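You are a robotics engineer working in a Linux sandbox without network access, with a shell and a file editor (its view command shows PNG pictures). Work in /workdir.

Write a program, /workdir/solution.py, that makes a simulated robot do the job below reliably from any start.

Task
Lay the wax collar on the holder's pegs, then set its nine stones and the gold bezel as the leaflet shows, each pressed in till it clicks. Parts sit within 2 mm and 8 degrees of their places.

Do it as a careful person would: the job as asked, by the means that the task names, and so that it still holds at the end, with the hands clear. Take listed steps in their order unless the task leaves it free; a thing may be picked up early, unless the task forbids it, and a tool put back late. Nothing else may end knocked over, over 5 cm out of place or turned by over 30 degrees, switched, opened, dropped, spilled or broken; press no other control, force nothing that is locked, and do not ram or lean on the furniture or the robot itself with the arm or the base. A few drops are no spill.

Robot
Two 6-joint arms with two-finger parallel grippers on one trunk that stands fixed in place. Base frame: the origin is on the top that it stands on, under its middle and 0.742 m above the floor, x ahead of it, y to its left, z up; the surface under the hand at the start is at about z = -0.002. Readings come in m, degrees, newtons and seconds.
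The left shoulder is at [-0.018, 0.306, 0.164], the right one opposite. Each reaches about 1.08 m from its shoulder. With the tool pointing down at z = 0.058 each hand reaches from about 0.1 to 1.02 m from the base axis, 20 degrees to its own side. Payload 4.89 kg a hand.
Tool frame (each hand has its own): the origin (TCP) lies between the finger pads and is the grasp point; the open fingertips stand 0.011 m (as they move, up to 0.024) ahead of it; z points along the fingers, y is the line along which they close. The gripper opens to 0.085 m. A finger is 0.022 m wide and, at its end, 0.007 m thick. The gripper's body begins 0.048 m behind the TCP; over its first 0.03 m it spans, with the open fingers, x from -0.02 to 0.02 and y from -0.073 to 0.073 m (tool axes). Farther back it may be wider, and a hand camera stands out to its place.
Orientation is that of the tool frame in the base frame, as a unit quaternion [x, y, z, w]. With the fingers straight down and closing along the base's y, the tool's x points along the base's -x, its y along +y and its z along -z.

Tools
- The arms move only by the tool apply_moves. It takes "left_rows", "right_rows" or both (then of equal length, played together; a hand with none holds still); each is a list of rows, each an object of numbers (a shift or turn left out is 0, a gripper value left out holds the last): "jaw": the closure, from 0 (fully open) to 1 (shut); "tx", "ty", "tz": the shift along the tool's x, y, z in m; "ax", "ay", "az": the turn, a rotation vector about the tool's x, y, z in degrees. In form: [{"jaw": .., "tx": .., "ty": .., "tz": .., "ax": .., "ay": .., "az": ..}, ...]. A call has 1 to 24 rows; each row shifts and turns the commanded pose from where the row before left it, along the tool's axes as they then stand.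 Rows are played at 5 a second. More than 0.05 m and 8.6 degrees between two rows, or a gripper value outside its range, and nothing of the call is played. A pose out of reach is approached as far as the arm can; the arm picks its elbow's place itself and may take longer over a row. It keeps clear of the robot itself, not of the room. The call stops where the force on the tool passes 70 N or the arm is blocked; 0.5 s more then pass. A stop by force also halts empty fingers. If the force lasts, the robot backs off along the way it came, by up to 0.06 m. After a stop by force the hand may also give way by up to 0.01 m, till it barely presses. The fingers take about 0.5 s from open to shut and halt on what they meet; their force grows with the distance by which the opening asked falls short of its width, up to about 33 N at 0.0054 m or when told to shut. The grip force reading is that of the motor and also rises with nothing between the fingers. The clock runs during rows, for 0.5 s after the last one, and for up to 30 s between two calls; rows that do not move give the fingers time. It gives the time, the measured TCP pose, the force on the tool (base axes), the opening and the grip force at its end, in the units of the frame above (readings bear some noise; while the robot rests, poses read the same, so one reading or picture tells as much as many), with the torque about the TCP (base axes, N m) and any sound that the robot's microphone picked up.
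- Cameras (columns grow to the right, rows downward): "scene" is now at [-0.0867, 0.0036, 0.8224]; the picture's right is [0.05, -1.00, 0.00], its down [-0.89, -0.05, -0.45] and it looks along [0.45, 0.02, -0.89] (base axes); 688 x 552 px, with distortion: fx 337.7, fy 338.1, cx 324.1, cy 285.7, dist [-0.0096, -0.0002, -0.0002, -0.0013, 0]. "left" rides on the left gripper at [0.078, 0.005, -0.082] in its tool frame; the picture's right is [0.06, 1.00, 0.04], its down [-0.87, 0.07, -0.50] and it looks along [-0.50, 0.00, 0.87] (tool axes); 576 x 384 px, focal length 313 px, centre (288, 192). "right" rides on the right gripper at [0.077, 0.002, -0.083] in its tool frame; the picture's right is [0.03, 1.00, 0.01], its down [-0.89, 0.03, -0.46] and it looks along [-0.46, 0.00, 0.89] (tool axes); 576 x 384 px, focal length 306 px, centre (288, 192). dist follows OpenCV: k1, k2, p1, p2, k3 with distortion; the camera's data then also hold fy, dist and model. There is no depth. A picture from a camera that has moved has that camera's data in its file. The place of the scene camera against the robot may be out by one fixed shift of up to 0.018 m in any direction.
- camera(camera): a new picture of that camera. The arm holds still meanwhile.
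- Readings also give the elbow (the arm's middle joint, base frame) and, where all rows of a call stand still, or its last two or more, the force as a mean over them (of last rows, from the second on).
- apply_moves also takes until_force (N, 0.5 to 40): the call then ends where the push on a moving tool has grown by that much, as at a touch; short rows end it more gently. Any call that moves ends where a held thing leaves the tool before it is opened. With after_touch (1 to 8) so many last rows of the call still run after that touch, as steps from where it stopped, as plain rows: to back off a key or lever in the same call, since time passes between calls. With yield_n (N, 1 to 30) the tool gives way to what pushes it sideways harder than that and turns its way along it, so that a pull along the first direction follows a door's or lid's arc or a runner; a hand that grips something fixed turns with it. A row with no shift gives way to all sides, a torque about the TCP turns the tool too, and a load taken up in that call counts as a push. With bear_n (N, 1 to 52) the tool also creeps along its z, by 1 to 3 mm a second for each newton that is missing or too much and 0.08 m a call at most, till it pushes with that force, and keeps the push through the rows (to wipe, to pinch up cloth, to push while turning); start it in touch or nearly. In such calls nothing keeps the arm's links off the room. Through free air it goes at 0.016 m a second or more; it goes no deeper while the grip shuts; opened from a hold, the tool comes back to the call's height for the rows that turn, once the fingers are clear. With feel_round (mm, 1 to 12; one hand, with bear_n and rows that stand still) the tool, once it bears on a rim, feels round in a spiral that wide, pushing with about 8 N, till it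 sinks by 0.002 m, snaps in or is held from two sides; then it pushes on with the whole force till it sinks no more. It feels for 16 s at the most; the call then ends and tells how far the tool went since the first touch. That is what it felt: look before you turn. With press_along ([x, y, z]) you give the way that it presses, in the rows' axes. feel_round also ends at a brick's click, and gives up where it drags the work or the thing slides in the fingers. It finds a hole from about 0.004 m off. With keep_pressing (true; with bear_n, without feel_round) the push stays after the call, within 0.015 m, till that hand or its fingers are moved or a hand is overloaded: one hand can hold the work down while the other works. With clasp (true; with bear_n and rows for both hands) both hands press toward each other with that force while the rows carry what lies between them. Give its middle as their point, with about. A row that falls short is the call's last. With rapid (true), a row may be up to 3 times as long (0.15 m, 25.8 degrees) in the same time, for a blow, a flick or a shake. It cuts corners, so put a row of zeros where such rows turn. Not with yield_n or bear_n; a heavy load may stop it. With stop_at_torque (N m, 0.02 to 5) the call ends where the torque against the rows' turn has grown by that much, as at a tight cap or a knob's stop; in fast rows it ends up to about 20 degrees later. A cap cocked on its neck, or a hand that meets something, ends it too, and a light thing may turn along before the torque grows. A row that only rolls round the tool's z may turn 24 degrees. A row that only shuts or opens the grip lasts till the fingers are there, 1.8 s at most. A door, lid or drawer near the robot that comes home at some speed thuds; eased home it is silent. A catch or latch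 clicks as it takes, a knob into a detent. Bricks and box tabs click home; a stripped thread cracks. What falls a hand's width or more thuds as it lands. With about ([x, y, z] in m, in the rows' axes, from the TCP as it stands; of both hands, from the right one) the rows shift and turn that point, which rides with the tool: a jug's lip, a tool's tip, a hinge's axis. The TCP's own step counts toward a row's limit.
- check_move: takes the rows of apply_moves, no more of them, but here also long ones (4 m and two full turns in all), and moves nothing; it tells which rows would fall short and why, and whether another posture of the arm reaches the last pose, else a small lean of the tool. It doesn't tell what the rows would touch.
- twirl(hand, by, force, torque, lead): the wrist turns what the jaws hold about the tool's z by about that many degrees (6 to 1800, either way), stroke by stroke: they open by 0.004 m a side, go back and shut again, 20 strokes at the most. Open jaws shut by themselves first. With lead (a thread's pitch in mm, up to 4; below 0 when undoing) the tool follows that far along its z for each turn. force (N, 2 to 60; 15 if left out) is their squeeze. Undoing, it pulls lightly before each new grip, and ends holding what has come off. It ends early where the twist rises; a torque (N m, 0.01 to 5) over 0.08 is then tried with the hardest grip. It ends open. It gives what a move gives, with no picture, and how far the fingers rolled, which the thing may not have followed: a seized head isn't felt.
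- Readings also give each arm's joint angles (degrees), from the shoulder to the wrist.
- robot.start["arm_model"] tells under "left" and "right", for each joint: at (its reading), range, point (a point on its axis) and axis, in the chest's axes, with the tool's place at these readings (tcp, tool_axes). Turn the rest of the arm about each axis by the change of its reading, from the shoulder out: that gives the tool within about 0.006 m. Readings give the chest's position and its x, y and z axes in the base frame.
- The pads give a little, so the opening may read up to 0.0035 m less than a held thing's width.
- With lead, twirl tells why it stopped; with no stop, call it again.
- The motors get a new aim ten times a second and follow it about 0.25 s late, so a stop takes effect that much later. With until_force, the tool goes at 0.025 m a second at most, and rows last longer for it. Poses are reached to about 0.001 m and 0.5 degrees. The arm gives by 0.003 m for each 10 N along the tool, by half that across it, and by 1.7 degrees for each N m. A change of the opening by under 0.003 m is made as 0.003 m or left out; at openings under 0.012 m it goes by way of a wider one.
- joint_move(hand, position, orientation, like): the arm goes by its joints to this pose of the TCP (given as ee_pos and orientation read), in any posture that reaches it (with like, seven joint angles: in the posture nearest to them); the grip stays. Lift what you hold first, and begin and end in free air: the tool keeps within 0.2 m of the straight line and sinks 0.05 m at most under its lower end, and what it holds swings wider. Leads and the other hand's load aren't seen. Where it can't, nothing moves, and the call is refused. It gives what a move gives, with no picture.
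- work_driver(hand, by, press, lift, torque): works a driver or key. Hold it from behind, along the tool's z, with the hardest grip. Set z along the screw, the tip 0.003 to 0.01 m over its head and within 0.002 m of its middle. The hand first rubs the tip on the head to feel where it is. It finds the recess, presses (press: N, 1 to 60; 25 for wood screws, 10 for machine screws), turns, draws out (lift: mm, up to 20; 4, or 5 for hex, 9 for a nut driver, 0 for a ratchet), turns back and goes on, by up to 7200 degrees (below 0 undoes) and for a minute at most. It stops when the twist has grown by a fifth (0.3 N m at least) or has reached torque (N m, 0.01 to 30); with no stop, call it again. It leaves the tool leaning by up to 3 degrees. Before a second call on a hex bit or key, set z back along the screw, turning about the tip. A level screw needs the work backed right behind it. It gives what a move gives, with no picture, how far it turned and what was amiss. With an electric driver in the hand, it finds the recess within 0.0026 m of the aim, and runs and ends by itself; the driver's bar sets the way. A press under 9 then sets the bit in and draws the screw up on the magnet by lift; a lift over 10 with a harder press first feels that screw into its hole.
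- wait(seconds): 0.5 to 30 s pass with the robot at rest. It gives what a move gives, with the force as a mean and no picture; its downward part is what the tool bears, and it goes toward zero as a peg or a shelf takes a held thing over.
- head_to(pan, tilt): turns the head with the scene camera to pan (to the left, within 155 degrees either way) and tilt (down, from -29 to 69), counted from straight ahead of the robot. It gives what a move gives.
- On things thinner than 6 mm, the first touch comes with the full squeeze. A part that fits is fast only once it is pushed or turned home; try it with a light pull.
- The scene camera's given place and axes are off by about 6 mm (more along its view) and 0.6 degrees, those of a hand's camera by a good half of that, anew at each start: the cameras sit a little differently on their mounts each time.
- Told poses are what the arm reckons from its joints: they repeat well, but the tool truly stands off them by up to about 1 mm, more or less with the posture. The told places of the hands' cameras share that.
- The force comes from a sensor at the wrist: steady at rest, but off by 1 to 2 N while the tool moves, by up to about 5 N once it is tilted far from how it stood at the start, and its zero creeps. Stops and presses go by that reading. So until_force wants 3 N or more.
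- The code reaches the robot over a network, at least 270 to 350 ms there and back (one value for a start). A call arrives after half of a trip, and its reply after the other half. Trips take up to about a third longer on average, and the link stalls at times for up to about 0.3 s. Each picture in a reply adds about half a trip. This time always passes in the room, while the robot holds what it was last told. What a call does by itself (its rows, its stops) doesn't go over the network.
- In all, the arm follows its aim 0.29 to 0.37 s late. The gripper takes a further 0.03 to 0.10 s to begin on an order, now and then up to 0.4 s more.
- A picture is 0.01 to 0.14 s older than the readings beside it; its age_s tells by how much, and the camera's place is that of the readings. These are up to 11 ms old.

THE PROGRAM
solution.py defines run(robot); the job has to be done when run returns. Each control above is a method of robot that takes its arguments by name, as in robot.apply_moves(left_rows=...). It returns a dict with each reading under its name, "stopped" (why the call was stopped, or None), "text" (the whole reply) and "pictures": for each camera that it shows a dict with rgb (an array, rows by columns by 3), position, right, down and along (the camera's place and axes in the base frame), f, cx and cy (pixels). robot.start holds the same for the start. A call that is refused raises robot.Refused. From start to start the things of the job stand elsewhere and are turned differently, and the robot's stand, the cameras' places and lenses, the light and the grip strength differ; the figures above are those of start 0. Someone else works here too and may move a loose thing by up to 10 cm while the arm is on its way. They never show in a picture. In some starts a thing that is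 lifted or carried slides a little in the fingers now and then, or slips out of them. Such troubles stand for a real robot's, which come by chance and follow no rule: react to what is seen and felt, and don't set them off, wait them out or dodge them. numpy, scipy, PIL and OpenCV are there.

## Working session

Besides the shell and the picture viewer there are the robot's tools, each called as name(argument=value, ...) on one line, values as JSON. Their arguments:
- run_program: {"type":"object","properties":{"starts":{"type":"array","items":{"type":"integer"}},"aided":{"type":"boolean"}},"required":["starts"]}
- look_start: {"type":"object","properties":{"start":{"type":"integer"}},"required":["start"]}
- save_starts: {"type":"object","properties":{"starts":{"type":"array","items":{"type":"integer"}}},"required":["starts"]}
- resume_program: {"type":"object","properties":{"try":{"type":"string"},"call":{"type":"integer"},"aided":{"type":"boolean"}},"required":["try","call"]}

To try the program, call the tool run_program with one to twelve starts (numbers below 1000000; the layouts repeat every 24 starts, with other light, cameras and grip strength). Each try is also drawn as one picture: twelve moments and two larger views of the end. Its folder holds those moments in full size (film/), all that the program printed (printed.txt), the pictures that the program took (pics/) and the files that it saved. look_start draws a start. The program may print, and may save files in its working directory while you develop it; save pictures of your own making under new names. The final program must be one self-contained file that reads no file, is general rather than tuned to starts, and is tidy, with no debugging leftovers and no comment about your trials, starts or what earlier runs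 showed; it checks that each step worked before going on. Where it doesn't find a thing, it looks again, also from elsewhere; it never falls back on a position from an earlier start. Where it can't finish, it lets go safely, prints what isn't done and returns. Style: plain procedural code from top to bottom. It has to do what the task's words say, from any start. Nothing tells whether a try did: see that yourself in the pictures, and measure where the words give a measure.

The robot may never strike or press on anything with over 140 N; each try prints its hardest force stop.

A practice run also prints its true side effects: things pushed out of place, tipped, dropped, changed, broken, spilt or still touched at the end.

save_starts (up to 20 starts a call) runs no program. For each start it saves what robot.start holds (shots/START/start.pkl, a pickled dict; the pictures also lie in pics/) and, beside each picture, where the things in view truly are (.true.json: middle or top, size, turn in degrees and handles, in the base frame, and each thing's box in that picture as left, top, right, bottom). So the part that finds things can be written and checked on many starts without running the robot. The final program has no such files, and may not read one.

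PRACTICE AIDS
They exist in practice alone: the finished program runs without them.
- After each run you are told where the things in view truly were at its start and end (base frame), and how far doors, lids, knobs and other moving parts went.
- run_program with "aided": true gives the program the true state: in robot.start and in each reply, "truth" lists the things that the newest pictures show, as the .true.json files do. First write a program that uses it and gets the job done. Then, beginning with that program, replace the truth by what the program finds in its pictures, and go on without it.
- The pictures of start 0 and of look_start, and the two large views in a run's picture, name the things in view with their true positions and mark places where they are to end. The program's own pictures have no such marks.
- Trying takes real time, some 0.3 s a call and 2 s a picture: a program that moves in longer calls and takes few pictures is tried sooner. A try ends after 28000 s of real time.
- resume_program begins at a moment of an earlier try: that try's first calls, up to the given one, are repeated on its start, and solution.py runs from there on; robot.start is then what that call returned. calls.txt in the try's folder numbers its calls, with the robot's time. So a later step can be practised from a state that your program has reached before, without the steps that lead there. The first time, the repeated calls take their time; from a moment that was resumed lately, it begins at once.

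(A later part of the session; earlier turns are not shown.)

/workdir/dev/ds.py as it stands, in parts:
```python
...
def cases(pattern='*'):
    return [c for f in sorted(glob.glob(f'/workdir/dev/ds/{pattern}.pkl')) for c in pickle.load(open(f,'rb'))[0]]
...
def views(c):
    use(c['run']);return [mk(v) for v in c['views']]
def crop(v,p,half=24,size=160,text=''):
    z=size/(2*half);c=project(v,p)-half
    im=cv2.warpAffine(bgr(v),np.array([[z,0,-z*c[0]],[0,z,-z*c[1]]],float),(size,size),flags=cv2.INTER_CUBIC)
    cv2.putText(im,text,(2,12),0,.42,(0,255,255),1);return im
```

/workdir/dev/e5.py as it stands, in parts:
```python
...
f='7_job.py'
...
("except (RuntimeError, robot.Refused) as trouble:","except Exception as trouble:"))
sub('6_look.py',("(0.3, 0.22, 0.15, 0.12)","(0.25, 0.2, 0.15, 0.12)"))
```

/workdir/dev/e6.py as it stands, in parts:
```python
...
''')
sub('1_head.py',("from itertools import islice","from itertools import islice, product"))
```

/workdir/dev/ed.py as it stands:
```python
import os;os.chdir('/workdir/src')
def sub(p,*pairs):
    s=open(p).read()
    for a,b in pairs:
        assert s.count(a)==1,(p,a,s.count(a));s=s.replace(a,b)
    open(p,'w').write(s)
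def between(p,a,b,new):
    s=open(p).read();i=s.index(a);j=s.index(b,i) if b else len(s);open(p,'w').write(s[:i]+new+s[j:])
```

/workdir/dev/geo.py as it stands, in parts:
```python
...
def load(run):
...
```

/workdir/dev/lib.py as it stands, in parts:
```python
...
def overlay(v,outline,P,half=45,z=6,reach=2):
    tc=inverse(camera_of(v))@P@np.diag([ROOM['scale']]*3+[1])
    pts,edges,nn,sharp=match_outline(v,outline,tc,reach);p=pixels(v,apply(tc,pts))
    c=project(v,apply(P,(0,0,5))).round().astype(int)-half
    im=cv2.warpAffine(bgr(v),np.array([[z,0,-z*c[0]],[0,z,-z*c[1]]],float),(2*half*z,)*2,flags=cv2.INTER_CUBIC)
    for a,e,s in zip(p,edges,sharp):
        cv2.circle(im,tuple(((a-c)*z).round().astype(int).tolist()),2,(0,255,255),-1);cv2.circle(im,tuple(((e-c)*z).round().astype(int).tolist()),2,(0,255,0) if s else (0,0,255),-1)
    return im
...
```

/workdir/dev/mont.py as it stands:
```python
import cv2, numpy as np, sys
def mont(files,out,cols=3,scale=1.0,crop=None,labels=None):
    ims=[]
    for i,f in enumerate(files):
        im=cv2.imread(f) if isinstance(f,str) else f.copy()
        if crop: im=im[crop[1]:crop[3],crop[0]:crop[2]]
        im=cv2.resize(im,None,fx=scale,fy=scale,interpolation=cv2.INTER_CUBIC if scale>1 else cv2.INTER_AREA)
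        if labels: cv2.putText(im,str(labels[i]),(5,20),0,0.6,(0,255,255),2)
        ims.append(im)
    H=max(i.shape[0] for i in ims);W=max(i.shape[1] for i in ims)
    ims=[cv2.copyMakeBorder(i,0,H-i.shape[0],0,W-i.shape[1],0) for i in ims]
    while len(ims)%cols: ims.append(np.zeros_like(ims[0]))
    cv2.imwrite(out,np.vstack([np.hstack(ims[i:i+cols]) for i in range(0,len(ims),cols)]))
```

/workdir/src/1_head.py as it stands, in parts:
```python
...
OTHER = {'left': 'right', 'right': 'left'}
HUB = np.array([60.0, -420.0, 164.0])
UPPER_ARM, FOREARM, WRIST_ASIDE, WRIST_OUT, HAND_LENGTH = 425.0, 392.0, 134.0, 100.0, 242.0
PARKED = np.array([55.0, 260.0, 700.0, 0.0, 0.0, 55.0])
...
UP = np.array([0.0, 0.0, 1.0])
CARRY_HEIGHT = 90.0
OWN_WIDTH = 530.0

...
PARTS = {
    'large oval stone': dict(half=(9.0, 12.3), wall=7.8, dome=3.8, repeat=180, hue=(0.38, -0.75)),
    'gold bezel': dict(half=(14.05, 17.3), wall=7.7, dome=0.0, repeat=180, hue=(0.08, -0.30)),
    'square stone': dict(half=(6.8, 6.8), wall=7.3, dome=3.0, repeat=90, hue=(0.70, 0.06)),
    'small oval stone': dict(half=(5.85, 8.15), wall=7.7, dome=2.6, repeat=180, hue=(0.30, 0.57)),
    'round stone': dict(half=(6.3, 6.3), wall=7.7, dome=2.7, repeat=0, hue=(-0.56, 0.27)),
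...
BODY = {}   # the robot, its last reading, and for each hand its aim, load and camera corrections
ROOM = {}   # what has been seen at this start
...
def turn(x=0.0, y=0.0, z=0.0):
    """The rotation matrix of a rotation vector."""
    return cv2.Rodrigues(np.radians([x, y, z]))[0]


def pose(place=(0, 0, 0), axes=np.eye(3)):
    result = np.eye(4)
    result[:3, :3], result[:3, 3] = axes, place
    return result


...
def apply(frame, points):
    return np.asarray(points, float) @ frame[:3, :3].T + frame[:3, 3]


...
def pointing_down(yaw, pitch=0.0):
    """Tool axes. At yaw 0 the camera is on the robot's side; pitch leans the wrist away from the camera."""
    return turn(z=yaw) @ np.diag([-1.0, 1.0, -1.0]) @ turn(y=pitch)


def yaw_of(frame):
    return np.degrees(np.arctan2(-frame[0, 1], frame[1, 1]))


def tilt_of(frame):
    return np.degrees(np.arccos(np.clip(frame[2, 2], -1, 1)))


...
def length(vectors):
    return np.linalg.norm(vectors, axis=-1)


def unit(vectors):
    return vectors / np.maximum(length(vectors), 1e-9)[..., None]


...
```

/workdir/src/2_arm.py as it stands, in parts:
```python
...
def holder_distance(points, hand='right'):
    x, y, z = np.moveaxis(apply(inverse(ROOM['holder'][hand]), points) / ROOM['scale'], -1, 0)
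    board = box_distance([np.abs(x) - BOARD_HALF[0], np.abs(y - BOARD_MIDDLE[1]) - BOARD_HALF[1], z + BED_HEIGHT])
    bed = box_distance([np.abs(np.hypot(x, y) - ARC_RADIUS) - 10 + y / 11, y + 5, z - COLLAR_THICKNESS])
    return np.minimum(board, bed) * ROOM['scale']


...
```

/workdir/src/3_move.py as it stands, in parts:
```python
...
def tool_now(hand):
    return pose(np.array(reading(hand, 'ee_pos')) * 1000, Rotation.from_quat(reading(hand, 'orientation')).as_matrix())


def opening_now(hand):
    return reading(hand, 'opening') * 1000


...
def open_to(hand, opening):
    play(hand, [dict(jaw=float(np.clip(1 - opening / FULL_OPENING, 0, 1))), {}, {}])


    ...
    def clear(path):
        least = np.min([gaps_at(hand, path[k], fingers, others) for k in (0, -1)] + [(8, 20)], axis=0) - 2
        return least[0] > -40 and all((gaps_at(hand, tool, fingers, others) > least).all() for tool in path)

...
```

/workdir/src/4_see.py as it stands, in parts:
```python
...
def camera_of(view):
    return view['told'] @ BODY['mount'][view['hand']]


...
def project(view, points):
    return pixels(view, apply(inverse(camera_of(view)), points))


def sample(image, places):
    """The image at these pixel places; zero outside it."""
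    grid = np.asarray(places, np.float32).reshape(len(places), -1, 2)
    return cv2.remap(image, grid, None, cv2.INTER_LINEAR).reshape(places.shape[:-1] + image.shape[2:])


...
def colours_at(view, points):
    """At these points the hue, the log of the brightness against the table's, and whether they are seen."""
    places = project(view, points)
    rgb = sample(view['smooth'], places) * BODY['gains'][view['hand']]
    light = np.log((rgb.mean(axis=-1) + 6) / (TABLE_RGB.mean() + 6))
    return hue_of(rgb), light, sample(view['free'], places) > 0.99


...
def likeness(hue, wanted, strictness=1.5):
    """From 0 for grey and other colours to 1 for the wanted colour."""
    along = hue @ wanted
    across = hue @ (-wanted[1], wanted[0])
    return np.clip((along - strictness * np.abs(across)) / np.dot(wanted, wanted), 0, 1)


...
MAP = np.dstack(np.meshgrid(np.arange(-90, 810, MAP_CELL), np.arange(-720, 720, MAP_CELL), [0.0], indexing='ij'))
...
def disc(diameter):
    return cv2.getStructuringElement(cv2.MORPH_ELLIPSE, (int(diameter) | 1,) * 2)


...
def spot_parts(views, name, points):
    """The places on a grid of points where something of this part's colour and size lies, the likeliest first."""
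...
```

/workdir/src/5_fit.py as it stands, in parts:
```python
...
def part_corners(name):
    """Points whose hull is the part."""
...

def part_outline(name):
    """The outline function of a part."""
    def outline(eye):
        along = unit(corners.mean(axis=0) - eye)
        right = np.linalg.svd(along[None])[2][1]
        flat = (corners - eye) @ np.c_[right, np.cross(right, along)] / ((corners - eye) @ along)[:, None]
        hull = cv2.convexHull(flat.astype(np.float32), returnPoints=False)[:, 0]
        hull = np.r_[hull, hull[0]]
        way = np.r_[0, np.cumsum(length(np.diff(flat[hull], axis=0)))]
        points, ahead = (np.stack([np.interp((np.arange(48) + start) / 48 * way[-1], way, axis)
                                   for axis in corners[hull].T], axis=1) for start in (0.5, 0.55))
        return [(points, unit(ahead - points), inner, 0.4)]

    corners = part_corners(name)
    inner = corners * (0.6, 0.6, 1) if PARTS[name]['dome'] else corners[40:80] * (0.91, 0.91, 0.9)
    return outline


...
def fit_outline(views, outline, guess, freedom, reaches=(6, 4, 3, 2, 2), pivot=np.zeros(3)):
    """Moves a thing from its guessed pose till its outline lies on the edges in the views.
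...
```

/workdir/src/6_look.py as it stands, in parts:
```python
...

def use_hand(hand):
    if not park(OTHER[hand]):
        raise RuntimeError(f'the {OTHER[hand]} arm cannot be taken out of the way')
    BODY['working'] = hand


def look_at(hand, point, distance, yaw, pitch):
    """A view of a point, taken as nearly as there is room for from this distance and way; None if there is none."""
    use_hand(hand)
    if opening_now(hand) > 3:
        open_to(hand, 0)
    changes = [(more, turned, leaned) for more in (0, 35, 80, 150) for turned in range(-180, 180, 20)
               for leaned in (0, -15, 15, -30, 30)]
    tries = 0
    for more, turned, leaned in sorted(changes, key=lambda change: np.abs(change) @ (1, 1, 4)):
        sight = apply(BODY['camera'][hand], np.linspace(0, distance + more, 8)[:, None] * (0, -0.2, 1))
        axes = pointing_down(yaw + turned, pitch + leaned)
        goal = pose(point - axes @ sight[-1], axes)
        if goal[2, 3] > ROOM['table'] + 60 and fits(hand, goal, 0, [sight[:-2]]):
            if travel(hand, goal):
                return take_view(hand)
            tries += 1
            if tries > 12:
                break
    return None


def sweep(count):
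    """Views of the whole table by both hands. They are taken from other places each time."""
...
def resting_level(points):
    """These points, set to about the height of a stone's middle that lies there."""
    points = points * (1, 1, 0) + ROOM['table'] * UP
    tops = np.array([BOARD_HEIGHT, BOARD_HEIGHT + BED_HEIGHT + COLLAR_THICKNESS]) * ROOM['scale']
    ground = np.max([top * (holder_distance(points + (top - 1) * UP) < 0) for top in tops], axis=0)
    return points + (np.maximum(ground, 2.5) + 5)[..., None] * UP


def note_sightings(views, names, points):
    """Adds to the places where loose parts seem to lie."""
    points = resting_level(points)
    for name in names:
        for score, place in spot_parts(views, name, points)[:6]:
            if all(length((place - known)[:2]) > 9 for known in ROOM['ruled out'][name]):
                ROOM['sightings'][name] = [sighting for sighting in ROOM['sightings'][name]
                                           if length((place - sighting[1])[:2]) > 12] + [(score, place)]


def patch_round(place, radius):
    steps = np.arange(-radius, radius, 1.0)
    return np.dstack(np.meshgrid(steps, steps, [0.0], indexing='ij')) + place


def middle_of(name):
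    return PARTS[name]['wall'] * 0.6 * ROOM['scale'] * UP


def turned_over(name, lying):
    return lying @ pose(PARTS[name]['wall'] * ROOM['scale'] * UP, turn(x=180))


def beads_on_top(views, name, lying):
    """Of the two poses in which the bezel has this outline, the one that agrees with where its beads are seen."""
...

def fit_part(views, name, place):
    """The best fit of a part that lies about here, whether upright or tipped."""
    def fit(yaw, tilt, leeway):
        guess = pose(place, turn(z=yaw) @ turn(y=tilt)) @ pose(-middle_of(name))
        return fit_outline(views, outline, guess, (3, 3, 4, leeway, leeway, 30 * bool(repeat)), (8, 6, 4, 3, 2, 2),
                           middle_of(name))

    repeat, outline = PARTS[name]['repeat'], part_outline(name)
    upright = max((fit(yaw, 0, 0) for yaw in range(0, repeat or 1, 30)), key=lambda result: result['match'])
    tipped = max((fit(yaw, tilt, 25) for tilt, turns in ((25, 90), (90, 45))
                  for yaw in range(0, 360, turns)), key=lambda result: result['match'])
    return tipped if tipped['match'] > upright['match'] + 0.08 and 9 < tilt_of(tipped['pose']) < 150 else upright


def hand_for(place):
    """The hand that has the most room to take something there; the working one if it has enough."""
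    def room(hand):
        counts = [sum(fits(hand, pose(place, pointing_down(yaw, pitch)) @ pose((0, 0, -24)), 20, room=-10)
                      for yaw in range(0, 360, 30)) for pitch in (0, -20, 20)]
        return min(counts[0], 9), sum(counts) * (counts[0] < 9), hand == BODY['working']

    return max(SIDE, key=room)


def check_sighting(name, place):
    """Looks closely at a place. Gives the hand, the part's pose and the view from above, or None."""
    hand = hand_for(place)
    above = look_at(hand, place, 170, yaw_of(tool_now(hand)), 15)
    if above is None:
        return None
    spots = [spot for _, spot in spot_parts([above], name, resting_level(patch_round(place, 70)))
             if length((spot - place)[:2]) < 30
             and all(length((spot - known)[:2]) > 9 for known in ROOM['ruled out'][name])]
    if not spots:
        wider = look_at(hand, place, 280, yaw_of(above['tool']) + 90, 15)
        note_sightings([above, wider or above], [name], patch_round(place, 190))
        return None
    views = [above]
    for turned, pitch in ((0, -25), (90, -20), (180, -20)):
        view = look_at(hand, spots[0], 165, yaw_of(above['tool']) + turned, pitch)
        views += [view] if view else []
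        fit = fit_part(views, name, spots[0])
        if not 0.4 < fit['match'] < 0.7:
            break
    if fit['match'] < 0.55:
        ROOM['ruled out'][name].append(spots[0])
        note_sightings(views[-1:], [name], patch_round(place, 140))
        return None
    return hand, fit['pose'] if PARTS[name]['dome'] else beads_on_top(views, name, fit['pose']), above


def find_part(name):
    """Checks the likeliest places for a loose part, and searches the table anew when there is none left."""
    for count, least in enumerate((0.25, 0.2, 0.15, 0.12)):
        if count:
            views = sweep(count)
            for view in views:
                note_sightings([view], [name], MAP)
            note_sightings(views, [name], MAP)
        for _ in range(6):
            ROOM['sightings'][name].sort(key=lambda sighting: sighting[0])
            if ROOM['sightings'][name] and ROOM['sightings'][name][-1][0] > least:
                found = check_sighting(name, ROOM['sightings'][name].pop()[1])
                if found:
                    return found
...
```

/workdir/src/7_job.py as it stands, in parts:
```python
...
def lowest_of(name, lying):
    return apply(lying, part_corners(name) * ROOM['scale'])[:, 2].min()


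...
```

```bash
cd /workdir/dev; ls /workdir/runs | tr '\n' ' '; cat > q2.py <<'E'
from ds import *
ims=[]
for c in cases():
    p=c['spot']
    if abs(p[0]-60)<105 and abs(abs(p[1])-420)<105 and c['dist']<15:
        V=views(c)
        print(c['run'],c['n'],c['name'],p.round(),c['true']['foot_top_z'],round(ROOM['table'],1),round(ROOM['scale'],3),len(V),c['result'][:50])
        if len(ims)<16: ims+=[crop(v,np.array(c['true']['centre'])*1e3,40,200,c['run'][:4]+c['run'][9:]+' %d'%v['n']) for v in V[:2]]
mont(ims,'../view/a.png',6,1)
E
python q2.py
```

```text
003_start3 004_start0 005_start0 005_start24 005_start48 006_start0 006_start1 006_start10 006_start11 006_start2 006_start3 006_start4 006_start5 006_start6 006_start7 006_start8 006_start9 007_start12 007_start13 007_start14 007_start15 007_start16 007_start17 007_start18 007_start19 007_start20 007_start21 007_start22 007_start23 008_start0 009_start0 010_start0 011_start0 012_start0 013_start0 014_start0 015_start0 016_start0 017_start0 018_start0 019_start0 020_start3 021_start15 021_start2 021_start20 021_start3 022_start0 023_start0 023_start1 024_start0 024_start1 024_start15 024_start2 024_start20 024_start9 026_start2 027_start0 027_start10 027_start11 027_start15 027_start2 027_start22 027_start3 027_start7 028_start0 028_start10 028_start12 028_start13 028_start14 028_start22 028_start4 028_start5 028_start6 028_start8 029_start22 030_start8 031_start8 032_start22 033_start22 034_start13 034_start16 034_start17 034_start18 034_start19 034_start21 034_start22 034_start23 034_start4 034_start5 035_start23 028_start12 310 round stone [ 148. -334.    1.] [-0.007, 0.003] -6.9 1.025 2 (left <150.3 -335.9 -7.6 y-0.0 t0.0> view)
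028_start8 329 small round stone [ 157. -361.    2.] [0.001, 0.012] -5.1 1.035 2 (left <157.2 -362.1 1.5 y-0.0 t0.0> view)
034_start4 197 square stone [ 143. -347.    0.] [-0.008, 0.003] -7.4 1.051 3 (left <143.5 -345.1 -3.3 y-166.5 t57.0> view)
034_start4 208 square stone [ 138. -347.    0.] [-0.008, 0.003] -7.4 1.051 2 (left <141.5 -345.1 -5.2 y-76.9 t46.2> view)
034_start4 214 square stone [ 142. -348.    0.] [-0.008, 0.003] -7.4 1.051 2 (left <140.1 -346.5 -7.1 y102.8 t9.7> view)
034_start4 224 square stone [ 142. -348.    0.] [-0.008, 0.003] -7.4 1.051 4 (left <140.3 -345.4 -6.9 y12.3 t0.0> view)
034_start4 245 square stone [ 138. -344.    0.] [-0.008, 0.003] -7.4 1.051 2 (left <142.7 -344.8 -4.7 y-167.3 t51.1> view)
034_start4 252 square stone [ 137. -345.    0.] [-0.008, 0.003] -7.4 1.051 3 (left <142.4 -344.8 -4.8 y-166.2 t49.0> view)
034_start4 261 square stone [ 137. -348.    0.] [-0.008, 0.003] -7.4 1.051 2 (left <141.1 -345.6 -5.4 y-166.6 t46.2> view)
034_start4 267 square stone [ 138. -348.    0.] [-0.008, 0.003] -7.4 1.051 2 (left <141.7 -345.3 -5.1 y-166.4 t46.0> view)
034_start4 273 square stone [ 137. -348.    0.] [-0.008, 0.003] -7.4 1.051 2 (left <143.0 -344.9 -3.5 y-163.9 t50.3> view)
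034_start4 279 square stone [ 137. -348.    0.] [-0.008, 0.003] -7.4 1.051 2 (left <140.7 -345.7 -6.0 y-166.6 t45.7> view)
034_start4 285 square stone [ 137. -348.    0.] [-0.008, 0.003] -7.4 1.051 2 (left <140.9 -345.4 -6.0 y-166.3 t45.5> view)
034_start4 291 square stone [ 138. -348.    0.] [-0.008, 0.003] -7.4 1.051 2 (left <141.3 -345.5 -5.3 y-166.5 t46.0> view)
034_start4 297 square stone [ 138. -348.    0.] [-0.008, 0.003] -7.4 1.051 2 (left <141.5 -345.4 -5.5 y-166.7 t45.6> view)
034_start4 303 square stone [ 137. -348.    0.] [-0.008, 0.003] -7.4 1.051 2 (left <141.9 -345.2 -4.5 y-165.0 t46.3> view)
034_start4 309 square stone [ 138. -348.    0.] [-0.008, 0.003] -7.4 1.051 2 (left <141.1 -345.4 -5.4 y-165.7 t45.7> view)
034_start4 315 square stone [ 138. -348.    0.] [-0.008, 0.003] -7.4 1.051 2 (left <141.0 -345.4 -5.7 y-165.5 t45.9> view)
034_start4 321 square stone [ 138. -348.    0.] [-0.008, 0.003] -7.4 1.051 2 (left <141.6 -345.2 -5.2 y-166.2 t46.2> view)
034_start4 327 square stone [ 137. -348.    0.] [-0.008, 0.003] -7.4 1.051 2 (left <141.6 -345.3 -5.2 y-166.4 t46.3> view)
034_start4 333 square stone [ 137. -348.    0.] [-0.008, 0.003] -7.4 1.051 2 (left <140.9 -345.5 -6.1 y-72.9 t45.4> view)
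034_start4 339 square stone [ 138. -348.    0.] [-0.008, 0.003] -7.4 1.051 2 (left <141.2 -345.5 -5.7 y-72.5 t45.6> view)
```

View /workdir/view/a.png

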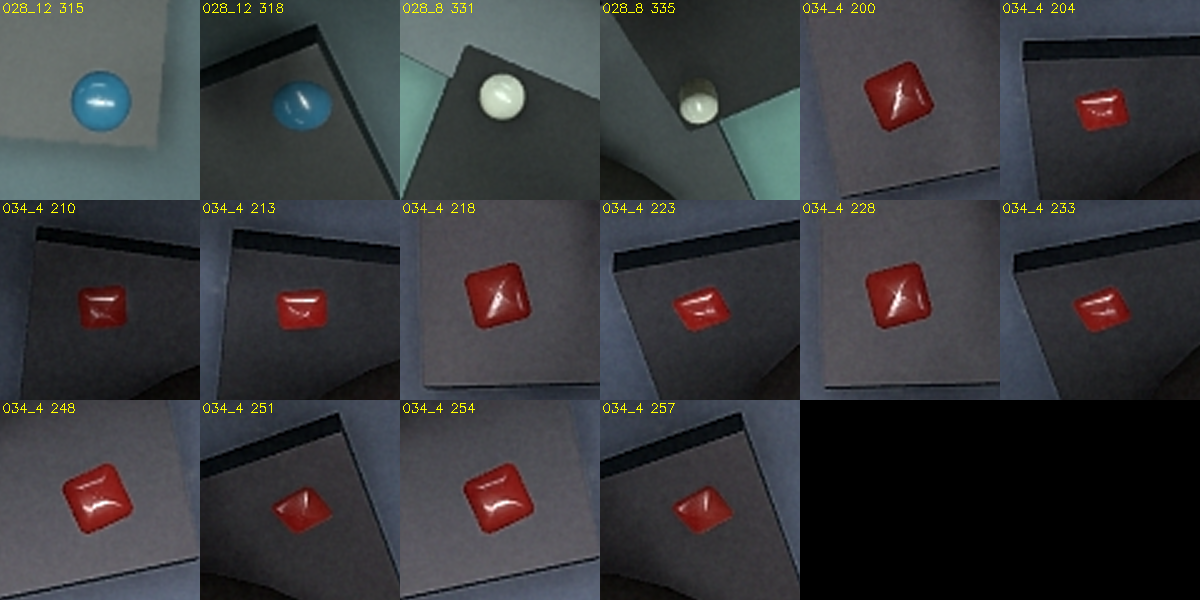

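```bash
cd /workdir/dev && cp -r ../src ../src_034 && cat > e7.py <<'E'
from ed import *
# ---- outline of a part with what the foot plate hides
sub('5_fit.py',
('''def part_outline(name):
    """The outline function of a part."""''','''def part_outline(name, lying):
    """The outline function of a part that lies about so. The plates that the arms stand on may hide its foot."""'''),
('''    corners = part_corners(name)
    inner =''','''    x, y, z = apply(lying, part_corners(name) * ROOM['scale']).T
    hidden = np.maximum(-z, 0) * (np.maximum(np.abs(x - HUB[0]), np.abs(np.abs(y) + HUB[1])) < PLATE_HALF)
    corners = part_corners(name) + np.outer(hidden / ROOM['scale'], lying[2, :3])
    inner ='''))
sub('1_head.py',("HUB = np.array([60.0, -420.0, 164.0])\n","HUB, PLATE_HALF = np.array([60.0, -420.0, 164.0]), 100.0\n"))
sub('6_look.py',
('''    use_hand(hand)
    if opening_now(hand) > 3:
        open_to(hand, 0)
    changes''','''    def cost(change):
        back = -pointing_down(yaw + change[1], pitch + change[2]) @ BODY['camera'][hand][:3, :3] @ (0, -0.2, 1)
        hidden = 3 - holder_distance(point + np.outer((14, 22, 30), back), hand).min()
        return np.abs(change) @ (1, 1, 4) + 30 * max(hidden, 0)

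    use_hand(hand)
    if opening_now(hand) > 3:
        open_to(hand, 0)
    changes'''),
("sorted(changes, key=lambda change: np.abs(change) @ (1, 1, 4)):","sorted(changes, key=cost):"),
('''def note_sightings(views''','''def worth_a_look(name, place):
    """Whether this is neither where the part has been looked for in vain nor where a stone is set."""
    known = ROOM['ruled out'][name] + (list(ROOM['set'].values()) if PARTS[name]['dome'] else [])
    return all(length((place - other)[:2]) > 9 for other in known)


def note_sightings(views'''),
("            if all(length((place - known)[:2]) > 9 for known in ROOM['ruled out'][name]):","            if worth_a_look(name, place):"),
("spot_parts(views, name, points)[:6]","spot_parts(views, name, points)[:10]"))
between('6_look.py','def fit_part(','def hand_for(','''def glints(views, name, lying):
    """How brightly a stone's upper face mirrors a lamp in each view: over 1 for its dome, under 1 for its flat foot."""
    part = PARTS[name]
    face = patch_round((0.5, 0.5, 0), 10).reshape(-1, 3) / 10
    face = 0.7 * face[length(face) < 1] * (*part['half'], 0) + (part['wall'] + 0.8 * part['dome']) * (lying[2, 2] > 0) * UP
    results = []
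    for view in views:
        rgb = view['rgb'] * BODY['gains'][view['hand']]
        specks = cv2.morphologyEx(cv2.GaussianBlur(rgb.min(axis=2), (0, 0), 0.7), cv2.MORPH_TOPHAT, disc(7))
        places = project(view, apply(lying, face * ROOM['scale']))
        results.append(sample(specks, places).max() / (np.median(sample(rgb.max(axis=2), places)) + 1))
    return np.array(results) / (0.25 if part['hue'] else 0.11)


def shows_colour(views, name, lying):
    """Whether the views show the part's own colour where it would be in this pose."""
    part, rings = PARTS[name], np.split(part_corners(name) * ROOM['scale'], 5)
    points = apply(lying, np.vstack(rings[1:4]) * (0.7, 0.7, 0.85) if part['dome'] else rings[1] * (0.91, 0.91, 0.9))
    hues = np.array([np.median(colours_at(view, points)[0], axis=0) for view in views])
    return likeness(hues, part['hue'], 1.0).mean() > 0.3 if part['hue'] else length(hues).max() < 0.24


def fit_part(views, name, guess, leeway):
    """Fits a part that may tilt by about leeway from the guess. Where its colour isn't seen, nothing matches."""
    freedom = (3, 3, 3, leeway, leeway, 30 * bool(PARTS[name]['repeat']))
    fit = fit_outline(views, part_outline(name, guess), guess, freedom, (8, 6, 4, 3, 2, 2), middle_of(name))
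    return dict(fit, leeway=leeway, match=fit['match'] * shows_colour(views, name, fit['pose']))


def locate_part(views, name, place):
    """The best fit of a part that the first view shows at this place, at any height and whether flat or tipped."""
    def best(middles, turns, leeway):
        guesses = [pose(middle, turn(z=yaw) @ turn(y=tilt)) @ pose(-middle_of(name))
                   for middle in middles for yaw, tilt in turns]
        return max((fit_part(views, name, guess, leeway) for guess in guesses), key=lambda fit: fit['match'])

    sight = place - camera_of(views[0])[:3, 3]
    middles = place + np.outer(ROOM['table'] + np.arange(5, 40, 6.2) - place[2], sight / sight[2])
    flat = best(middles, [(yaw, 0) for yaw in range(0, PARTS[name]['repeat'] or 1, 30)], 0)
    turns = [(yaw, tilt) for tilt, every in ((25, 90), (90, 45), (140, 90)) for yaw in range(0, 360, every)]
    tipped = best([place, apply(flat['pose'], middle_of(name))], turns, 25) if flat['match'] < 0.88 else flat
    return tipped if tipped['match'] > flat['match'] + 0.08 and 9 < tilt_of(tipped['pose']) < 160 else flat


def right_way_up(views, name, fit):
    """The part's pose. Its outline hardly tells which face is up, but its beads or its glint do."""
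    lying = fit['pose']
    if not PARTS[name]['dome']:
        return beads_on_top(views, name, lying)
    if lying[2, 2] * np.sign(np.median(glints(views, name, lying)) - 1) > -0.5:
        return lying
    return fit_part(views, name, turned_over(name, lying), fit['leeway'])['pose']


''')
between('6_look.py','def check_sighting(',None,'''def check_sighting(name, place):
    """Looks closely at a place. Gives the hand, the part's pose and the view from above, or None."""
    hand = hand_for(place)
    above = look_at(hand, place, 170, yaw_of(tool_now(hand)), 15)
    if above is None:
        return None
    spots = [spot for _, spot in spot_parts([above], name, resting_level(patch_round(place, 70)))
             if length((spot - place)[:2]) < 30 and worth_a_look(name, spot)]
    views = [above]
    if spots:
        for turned, pitch in ((0, -25), (90, -20), (180, -20)):
            views += filter(None, [look_at(hand, spots[0], 165, yaw_of(above['tool']) + turned, pitch)])
            fit = locate_part(views, name, spots[0])
            shine = glints(views, name, fit['pose']) if PARTS[name]['dome'] else [1]
            if len(views) > 1 and (fit['match'] < 0.4 or fit['match'] > 0.7 and not min(shine) < 1 < max(shine)):
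                break
        if fit['match'] > 0.55 and worth_a_look(name, apply(fit['pose'], middle_of(name))):
            return hand, right_way_up(views, name, fit), above
        ROOM['ruled out'][name].append(spots[0])
    wider = look_at(hand, place, 280, yaw_of(above['tool']) + 90, 15)
    note_sightings([above, wider or above], [name], patch_round(place, 190))
    return None


def find_part(name):
    """Checks the likeliest places for a loose part, and searches the table anew when there is none left.

    What lies on the holder comes first, since it may be in the way.
    """
    for count, least in enumerate((0.25, 0.2, 0.15, 0.12)):
        if count == 2:
            ROOM['ruled out'][name].clear()
        if count:
            views = sweep(count)
            for some in [[view] for view in views] + [views]:
                note_sightings(some, [name], MAP)
        for _ in range(8):
            sightings = ROOM['sightings'][name]
            sightings.sort(key=lambda seen: seen[0] + (seen[0] > least and holder_distance(seen[1]) < 12))
            if sightings and sightings[-1][0] > least:
                found = check_sighting(name, sightings.pop()[1])
                if found:
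                    return found
    return None


''')
E
python e7.py && cat > p3.py <<'E'
from ds import *
from multiprocessing import Pool
def one(c):
    V=views(c);name=c['name'];t=time.process_time();f=locate_part(V,name,c['spot']);P=right_way_up(V,name,f);t=time.process_time()-t
    return dict(run=c['run'],n=c['n'],name=name,pos=c['dist']<12,true=c['true'],fit=f,P=P,t=t,nv=len(V),g=glints(V,name,f['pose']) if PARTS[name]['dome'] else [],mid=apply(P,middle_of(name)),low=lowest_of(name,P),table=ROOM['table'],hd=holder_distance(c['spot']))
if __name__=='__main__':
    cv2.setNumThreads(1)
    C=[c for c in cases(*sys.argv[1:]) if c['fitted'] and len(c['views'])>1 and not(c['run']=='034_start19' and c['n']>1060)]
    R=Pool(2).map(one,C,chunksize=20);pickle.dump(R,open('p3.pkl','wb'));print(len(R),np.mean([r['t'] for r in R]),max(r['t'] for r in R))
E
time python p3.py
```

```text
717 0.846285383937238 2.5970475780000015
real	5m39.070s
user	11m0.654s
sys	0m4.757s
```

```bash
cd /workdir/dev && cat > p4.py <<'E'
from lib import *
R=pickle.load(open('p3.pkl','rb'));O={(r['run'],r['n']):r for r in pickle.load(open('p2.pkl','rb'))}
R=[r for r in R if r['true'] is not None and 'start5' not in r['run']]
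def line(r):
    t=r['true'];o=O.get((r['run'],r['n']))
    return '%s %d %s v%d m%.2f(old %.2f) tilt %.0f/%s dxy %.1f dz %.1f z%.0f hd%.0f g%s'%(r['run'][:4]+r['run'][9:],r['n'],r['name'][:9],r['nv'],r['fit']['match'],o['fit']['match'] if o else -1,tilt_of(r['P']),t['tilt'],length((r['mid']-np.array(t['centre'])*1e3)[:2]),r['low']-t['foot_top_z'][0]*1e3,r['low']-r['table'],r['hd'],np.round(r['g'],1))
P=[r for r in R if r['pos']];N=[r for r in R if not r['pos']]
def bad(r):
    t=r['true'];return r['fit']['match']<.55 or abs(tilt_of(r['P'])-t['tilt'])>(8 if t['tilt']<3 else 25) or length((r['mid']-np.array(t['centre'])*1e3)[:2])>3 or abs(r['low']-t['foot_top_z'][0]*1e3)>3
print(len(P),'pos',sum(map(bad,P)),'bad;',len(N),'neg',sum(r['fit']['match']>.55 for r in N),'accepted')
for r in P:
    if bad(r): print('BAD',line(r))
for r in N:
    if r['fit']['match']>.55: print('FP',line(r))
E
python p4.py
```

```text
401 pos 30 bad; 229 neg 0 accepted
BAD 027_0 233 gold beze v2 m0.59(old 0.86) tilt 0/16 dxy 0.8 dz 4.5 z3 hd66 g[]
BAD 027_0 579 round sto v2 m0.89(old 0.87) tilt 90/90 dxy 0.5 dz 3.1 z0 hd7 g[0.9 0.3]
BAD 028_22 171 gold beze v3 m0.52(old 0.33) tilt 47/0 dxy 1.1 dz -11.7 z21 hd5 g[]
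BAD 034_13 176 gold beze v2 m0.66(old 0.85) tilt 180/169 dxy 0.6 dz 4.0 z3 hd16 g[]
BAD 034_13 1227 large ova v4 m0.50(old 0.47) tilt 0/0 dxy 7.2 dz -1.2 z32 hd5 g[2.3 1.  1.  2.5]
BAD 034_16 470 round sto v2 m0.89(old 0.88) tilt 0/180 dxy 0.5 dz 1.1 z17 hd5 g[3.1 0.1]
BAD 034_17 231 large ova v2 m0.81(old 0.81) tilt 13/180 dxy 0.6 dz 1.5 z34 hd5 g[1.7 0.4]
BAD 034_17 289 large ova v2 m0.71(old 0.78) tilt 180/180 dxy 0.4 dz 6.8 z6 hd67 g[0.1 0.3]
BAD 034_18 476 round sto v2 m0.70(old 0.70) tilt 141/140 dxy 0.3 dz 3.5 z-1 hd8 g[0.1 0.7]
BAD 034_18 1547 small rou v2 m0.75(old 0.75) tilt 0/90 dxy 1.4 dz 3.7 z1 hd51 g[2.3 1.8]
BAD 034_19 134 large ova v4 m0.81(old 0.69) tilt 139/141 dxy 1.0 dz 4.7 z-2 hd63 g[0.1 0.2 0.2 0.1]
BAD 034_19 966 round sto v2 m0.59(old 0.60) tilt 93/180 dxy 0.8 dz 1.1 z33 hd5 g[0.2 0.5]
BAD 034_19 1060 round sto v4 m0.26(old 0.61) tilt 0/180 dxy 6.3 dz 0.1 z32 hd5 g[0.2 0.9 1.2 2. ]
BAD 034_21 158 large ova v2 m0.79(old 0.77) tilt 21/0 dxy 0.3 dz -2.7 z32 hd5 g[1.5 2.7]
BAD 034_21 1178 small rou v4 m0.58(old 0.58) tilt 0/43 dxy 0.5 dz 3.5 z2 hd63 g[2.3 1.7 3.  1.3]
BAD 034_21 1198 small rou v4 m0.47(old 0.47) tilt 0/43 dxy 0.4 dz 2.7 z2 hd64 g[1.6 3.1 1.5 1.7]
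BAD 034_22 164 gold beze v2 m0.59(old 0.72) tilt 0/146 dxy 1.0 dz 10.2 z6 hd13 g[]
BAD 034_22 211 gold beze v2 m0.65(old 0.84) tilt 0/20 dxy 0.6 dz 8.2 z6 hd83 g[]
BAD 034_22 321 square st v2 m0.72(old 0.77) tilt 0/17 dxy 1.6 dz 3.6 z35 hd5 g[4.8 5.9]
BAD 034_22 468 round sto v2 m0.85(old 0.85) tilt 11/0 dxy 0.5 dz -0.8 z15 hd5 g[2.5 2.2]
BAD 034_4 208 square st v2 m0.93(old 0.96) tilt 0/0 dxy 3.1 dz -2.4 z-3 hd325 g[3.7 2.7]
BAD 034_4 261 square st v2 m0.93(old 0.95) tilt 0/0 dxy 3.3 dz -2.2 z-3 hd326 g[3.7 3.4]
BAD 034_4 273 square st v2 m0.93(old 0.92) tilt 0/0 dxy 3.2 dz -2.5 z-3 hd326 g[4.6 3. ]
BAD 034_4 279 square st v2 m0.94(old 0.94) tilt 0/0 dxy 3.4 dz -2.5 z-3 hd326 g[4.5 3.2]
BAD 034_4 285 square st v2 m0.93(old 0.94) tilt 0/0 dxy 3.1 dz -2.5 z-3 hd326 g[4.  3.1]
BAD 034_4 291 square st v2 m0.93(old 0.95) tilt 0/0 dxy 3.1 dz -2.1 z-3 hd326 g[3.4 3.3]
BAD 034_4 309 square st v2 m0.93(old 0.94) tilt 0/0 dxy 3.0 dz -2.1 z-3 hd326 g[4.6 2.8]
BAD 034_4 315 square st v2 m0.92(old 0.94) tilt 0/0 dxy 3.2 dz -2.4 z-3 hd326 g[3.8 3.9]
BAD 034_4 333 square st v2 m0.93(old 0.94) tilt 0/0 dxy 3.1 dz -2.5 z-3 hd326 g[4.4 2.9]
BAD 034_4 991 round sto v4 m0.54(old 0.52) tilt 137/141 dxy 1.6 dz 2.2 z16 hd5 g[0.4 2.5 1.  0.7]
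```

```bash
cd /workdir/dev && cat > q3.py <<'E'
from ds import *
ims=[]
for c in cases('034_start4'):
    if c['n'] in (197,208,245,261):
        V=views(c);name=c['name'];f=locate_part(V,name,c['spot']);t=c['true']
        d=[unit(camera_of(v)[:3,3]-c['spot']) for v in V]
        print(c['n'],t['centre'],t.get('turn'),t['foot_top_z'],f['pose'][:3,3],yaw_of(f['pose']),f['match'],np.round(d,2).tolist(),[round(length(camera_of(v)[:3,3]-c['spot'])) for v in V])
        G=pose((*f['pose'][:2,3],ROOM['table']),f['pose'][:3,:3]);o=part_outline(name,G)
        g=fit_outline(V,o,G,(3,3,0,0,0,30),(8,6,4,3,2,2));print('   fixed z',g['pose'][:3,3],g['match'],yaw_of(g['pose']))
        ims+=[overlay(v,o,f['pose'],25,6) for v in V[:2]]+[overlay(v,o,g['pose'],25,6) for v in V[:2]]
mont(ims,'../view/a.png',4,1)
E
python q3.py
```

```text
197 [0.14, -0.345, -0.003] None [-0.008, 0.003] [ 140.02 -345.44   -6.8 ] 13.651170615945 0.8783108319651627 [[-0.01, 0.21, 0.98], [0.68, 0.04, 0.74], [0.59, 0.14, 0.79]] [173, 203, 204]
   fixed z [ 139.86 -345.48   -7.4 ] 0.9343464469845263 13.617704423250236
208 [0.14, -0.345, -0.003] None [-0.008, 0.003] [ 137.09 -346.11  -10.45] 13.022939082453822 0.9294778434833791 [[0.53, 0.13, 0.84], [0.66, 0.15, 0.74]] [210, 205]
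   fixed z [ 139.44 -345.57   -7.4 ] 0.9319189172831681 13.074546063501906
245 [0.14, -0.345, -0.003] None [-0.008, 0.003] [ 139.89 -345.83   -7.52] 103.34728106052586 0.8940174027466927 [[0.23, -0.03, 0.97], [0.2, 0.64, 0.74]] [171, 204]
   fixed z [ 139.98 -345.77   -7.4 ] 0.9357496746379385 103.43045863349059
261 [0.14, -0.345, -0.003] None [-0.008, 0.003] [ 137.15 -346.66  -10.24] 12.229343861937165 0.9257993583572017 [[0.5, 0.22, 0.84], [0.63, 0.26, 0.73]] [209, 204]
   fixed z [ 139.22 -345.79   -7.4 ] 0.929244306980867 12.343678433110073
```

View /workdir/view/a.png

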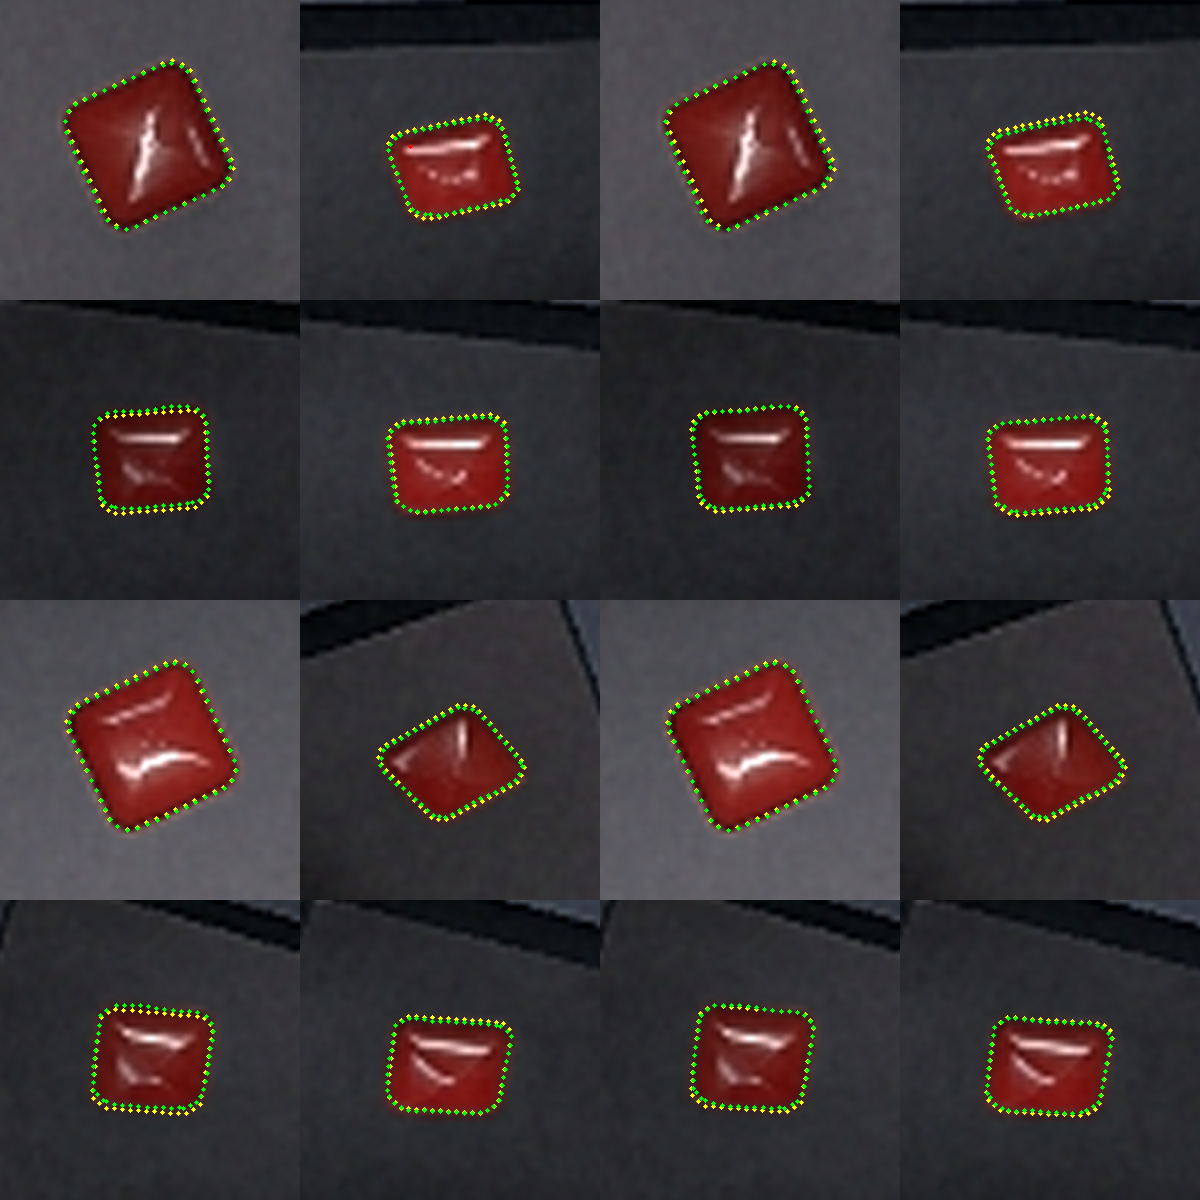

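```bash
cd /workdir/dev && cat > e8.py <<'E'
from ed import *
between('6_look.py','def look_at(','    use_hand(hand)\n    if opening_now(hand) > 3','''def look_at(hand, point, distance, yaw, pitch, earlier=()):
    """A view of a point, taken as nearly as there is room for from this distance and way; None if there is none.

    It avoids looking through the holder, or from the same side as an earlier view.
    """
    def cost(change):
        back = -pointing_down(yaw + change[1], pitch + change[2]) @ BODY['camera'][hand][:3, :3] @ SIGHT
        hidden = 3 - holder_distance(point + np.outer((14, 22, 30), back), hand).min()
        alike = sum(length(unit(camera_of(view)[:3, 3] - point) - back) < 0.45 for view in earlier)
        return np.abs(change) @ (1, 1, 4) + 30 * max(hidden, 0) + 250 * alike

''')
sub('6_look.py',
("np.linspace(0, distance + more, 8)[:, None] * (0, -0.2, 1))","np.outer(np.linspace(0, distance + more, 8), SIGHT))"),
("yaw_of(above['tool']) + turned, pitch)])","yaw_of(above['tool']) + turned, pitch, views)])"),
("""    flat = best(middles, [(yaw, 0) for yaw in range(0, PARTS[name]['repeat'] or 1, 30)], 0)
""","""    flat = best(middles, list(product(range(0, PARTS[name]['repeat'] or 1, 30), (0, 180))), 0)
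"""),
("9 < tilt_of(tipped['pose']) < 160","9 < tilt_of(tipped['pose']) < 171"))
sub('1_head.py',("CARRY_HEIGHT = 90.0\n","SIGHT = np.array([0.0, -0.2, 1.0])   # in a hand camera's frame, a line of sight well clear of the fingers\nCARRY_HEIGHT = 90.0\n"))
E
python e8.py && time python p3.py && python p4.py
```

```text
717 1.1151110584184112 3.664512345999995
401 pos 30 bad; 229 neg 0 accepted
BAD 027_0 579 round sto v2 m0.87(old 0.87) tilt 90/90 dxy 0.5 dz 3.1 z0 hd7 g[0.9 0.3]
BAD 027_3 136 gold beze v2 m0.75(old 0.72) tilt 0/0 dxy 0.9 dz 6.0 z5 hd49 g[]
BAD 028_22 171 gold beze v3 m0.47(old 0.33) tilt 0/0 dxy 2.8 dz 0.1 z33 hd5 g[]
BAD 034_13 1227 large ova v4 m0.50(old 0.47) tilt 0/0 dxy 7.2 dz -1.2 z32 hd5 g[2.3 1.  1.  2.5]
BAD 034_16 163 gold beze v2 m0.73(old 0.71) tilt 0/0 dxy 0.6 dz 6.7 z12 hd218 g[]
BAD 034_16 470 round sto v2 m0.89(old 0.88) tilt 0/180 dxy 0.5 dz 1.1 z17 hd5 g[3.1 0.1]
BAD 034_17 173 large ova v2 m0.71(old 0.79) tilt 180/180 dxy 0.4 dz 7.0 z6 hd61 g[0.1 0.2]
BAD 034_17 289 large ova v2 m0.71(old 0.78) tilt 180/180 dxy 0.4 dz 6.8 z6 hd67 g[0.1 0.3]
BAD 034_18 476 round sto v2 m0.71(old 0.70) tilt 144/140 dxy 0.3 dz 3.4 z-1 hd8 g[0.1 0.8]
BAD 034_18 1547 small rou v2 m0.75(old 0.75) tilt 0/90 dxy 1.4 dz 3.7 z1 hd51 g[2.3 1.8]
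BAD 034_19 134 large ova v4 m0.81(old 0.69) tilt 139/141 dxy 1.0 dz 4.7 z-2 hd63 g[0.1 0.2 0.2 0.1]
BAD 034_19 966 round sto v2 m0.59(old 0.60) tilt 93/180 dxy 0.8 dz 1.1 z33 hd5 g[0.2 0.5]
BAD 034_19 1060 round sto v4 m0.26(old 0.61) tilt 0/180 dxy 6.3 dz 0.1 z32 hd5 g[0.2 0.9 1.2 2. ]
BAD 034_21 158 large ova v2 m0.79(old 0.77) tilt 21/0 dxy 0.3 dz -2.7 z32 hd5 g[1.4 2.6]
BAD 034_21 1178 small rou v4 m0.58(old 0.58) tilt 0/43 dxy 0.5 dz 3.5 z2 hd63 g[2.3 1.7 3.  1.3]
BAD 034_21 1198 small rou v4 m0.47(old 0.47) tilt 0/43 dxy 0.4 dz 2.7 z2 hd64 g[1.6 3.1 1.5 1.7]
BAD 034_22 164 gold beze v2 m0.75(old 0.72) tilt 15/146 dxy 1.2 dz 5.8 z2 hd13 g[]
BAD 034_22 321 square st v2 m0.73(old 0.77) tilt 0/17 dxy 0.9 dz 5.4 z36 hd5 g[4.5 6.4]
BAD 034_22 468 round sto v2 m0.85(old 0.85) tilt 11/0 dxy 0.5 dz -0.8 z15 hd5 g[2.5 2.2]
BAD 034_4 208 square st v2 m0.93(old 0.96) tilt 0/0 dxy 3.1 dz -2.4 z-3 hd325 g[3.7 2.7]
BAD 034_4 261 square st v2 m0.93(old 0.95) tilt 0/0 dxy 3.3 dz -2.2 z-3 hd326 g[3.7 3.4]
BAD 034_4 273 square st v2 m0.93(old 0.92) tilt 0/0 dxy 3.2 dz -2.5 z-3 hd326 g[4.6 3. ]
BAD 034_4 279 square st v2 m0.94(old 0.94) tilt 0/0 dxy 3.4 dz -2.5 z-3 hd326 g[4.5 3.2]
BAD 034_4 285 square st v2 m0.93(old 0.94) tilt 0/0 dxy 3.1 dz -2.5 z-3 hd326 g[4.  3.1]
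BAD 034_4 291 square st v2 m0.93(old 0.95) tilt 0/0 dxy 3.1 dz -2.1 z-3 hd326 g[3.4 3.3]
BAD 034_4 309 square st v2 m0.93(old 0.94) tilt 0/0 dxy 3.0 dz -2.1 z-3 hd326 g[4.6 2.8]
BAD 034_4 315 square st v2 m0.92(old 0.94) tilt 0/0 dxy 3.2 dz -2.4 z-3 hd326 g[3.8 3.9]
BAD 034_4 333 square st v2 m0.93(old 0.94) tilt 0/0 dxy 3.1 dz -2.5 z-3 hd326 g[4.4 2.9]
BAD 034_4 824 small ova v2 m0.93(old 0.92) tilt 11/0 dxy 0.5 dz -2.8 z-3 hd55 g[3.4 4.8]
BAD 034_4 991 round sto v4 m0.54(old 0.52) tilt 123/141 dxy 1.1 dz 2.9 z16 hd5 g[0.4 2.5 1.  0.7]
real	7m14.944s
user	14m12.548s
sys	0m4.626s
```

```bash
cd /workdir/dev && cat > q4.py <<'E'
from ds import *
R={(r['run'],r['n']):r for r in pickle.load(open('p3.pkl','rb'))};O={(r['run'],r['n']):r for r in pickle.load(open('p2.pkl','rb'))}
ims=[]
for a in sys.argv[1:]:
    run,s,n=a.split('_');k=(f'{run}_start{s}',int(n));c=[c for c in cases(k[0]) if c['n']==k[1]][0]
    V=views(c);name=c['name'];d=[unit(camera_of(v)[:3,3]-c['spot']) for v in V]
    print(a,c['true']['centre'],c['true']['foot_top_z'],R[k]['P'][:3,3],O[k]['fit']['pose'][:3,3],tilt_of(O[k]['fit']['pose']).round(),np.round(d,2).tolist())
    ims+=[overlay(v,part_outline(name,P),P,45,3) for P in (R[k]['P'],O[k]['fit']['pose']) for v in V[:2]]
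mont(ims,'../view/a.png',4,1)
E
python q4.py 027_3_136 034_16_163 034_17_173 034_4_824
```

```text
027_3_136 [0.103, 0.049, 0.003] [-0.001, 0.007] [103.56  48.32   5.01] [102.92  49.07  -0.16] 0.0 [[0.09, -0.08, 0.99], [-0.34, 0.5, 0.8]]
034_16_163 [0.272, -0.315, 0.007] [0.003, 0.011] [ 272.62 -314.83    9.69] [ 272.   -314.83    4.27] 0.0 [[-0.0, 0.03, 1.0], [-0.66, 0.05, 0.75]]
034_17_173 [0.42, 0.177, 0.002] [-0.004, 0.008] [419.73 176.66  14.92] [420.82 177.41  -0.01] 12.0 [[-0.03, -0.0, 1.0], [0.29, 0.55, 0.78]]
034_4_824 [0.438, 0.12, -0.003] [-0.008, 0.003] [439.4  119.91  -9.37] [439.36 119.92  -9.27] 11.0 [[-0.05, -0.03, 1.0], [-0.66, -0.09, 0.75]]
```

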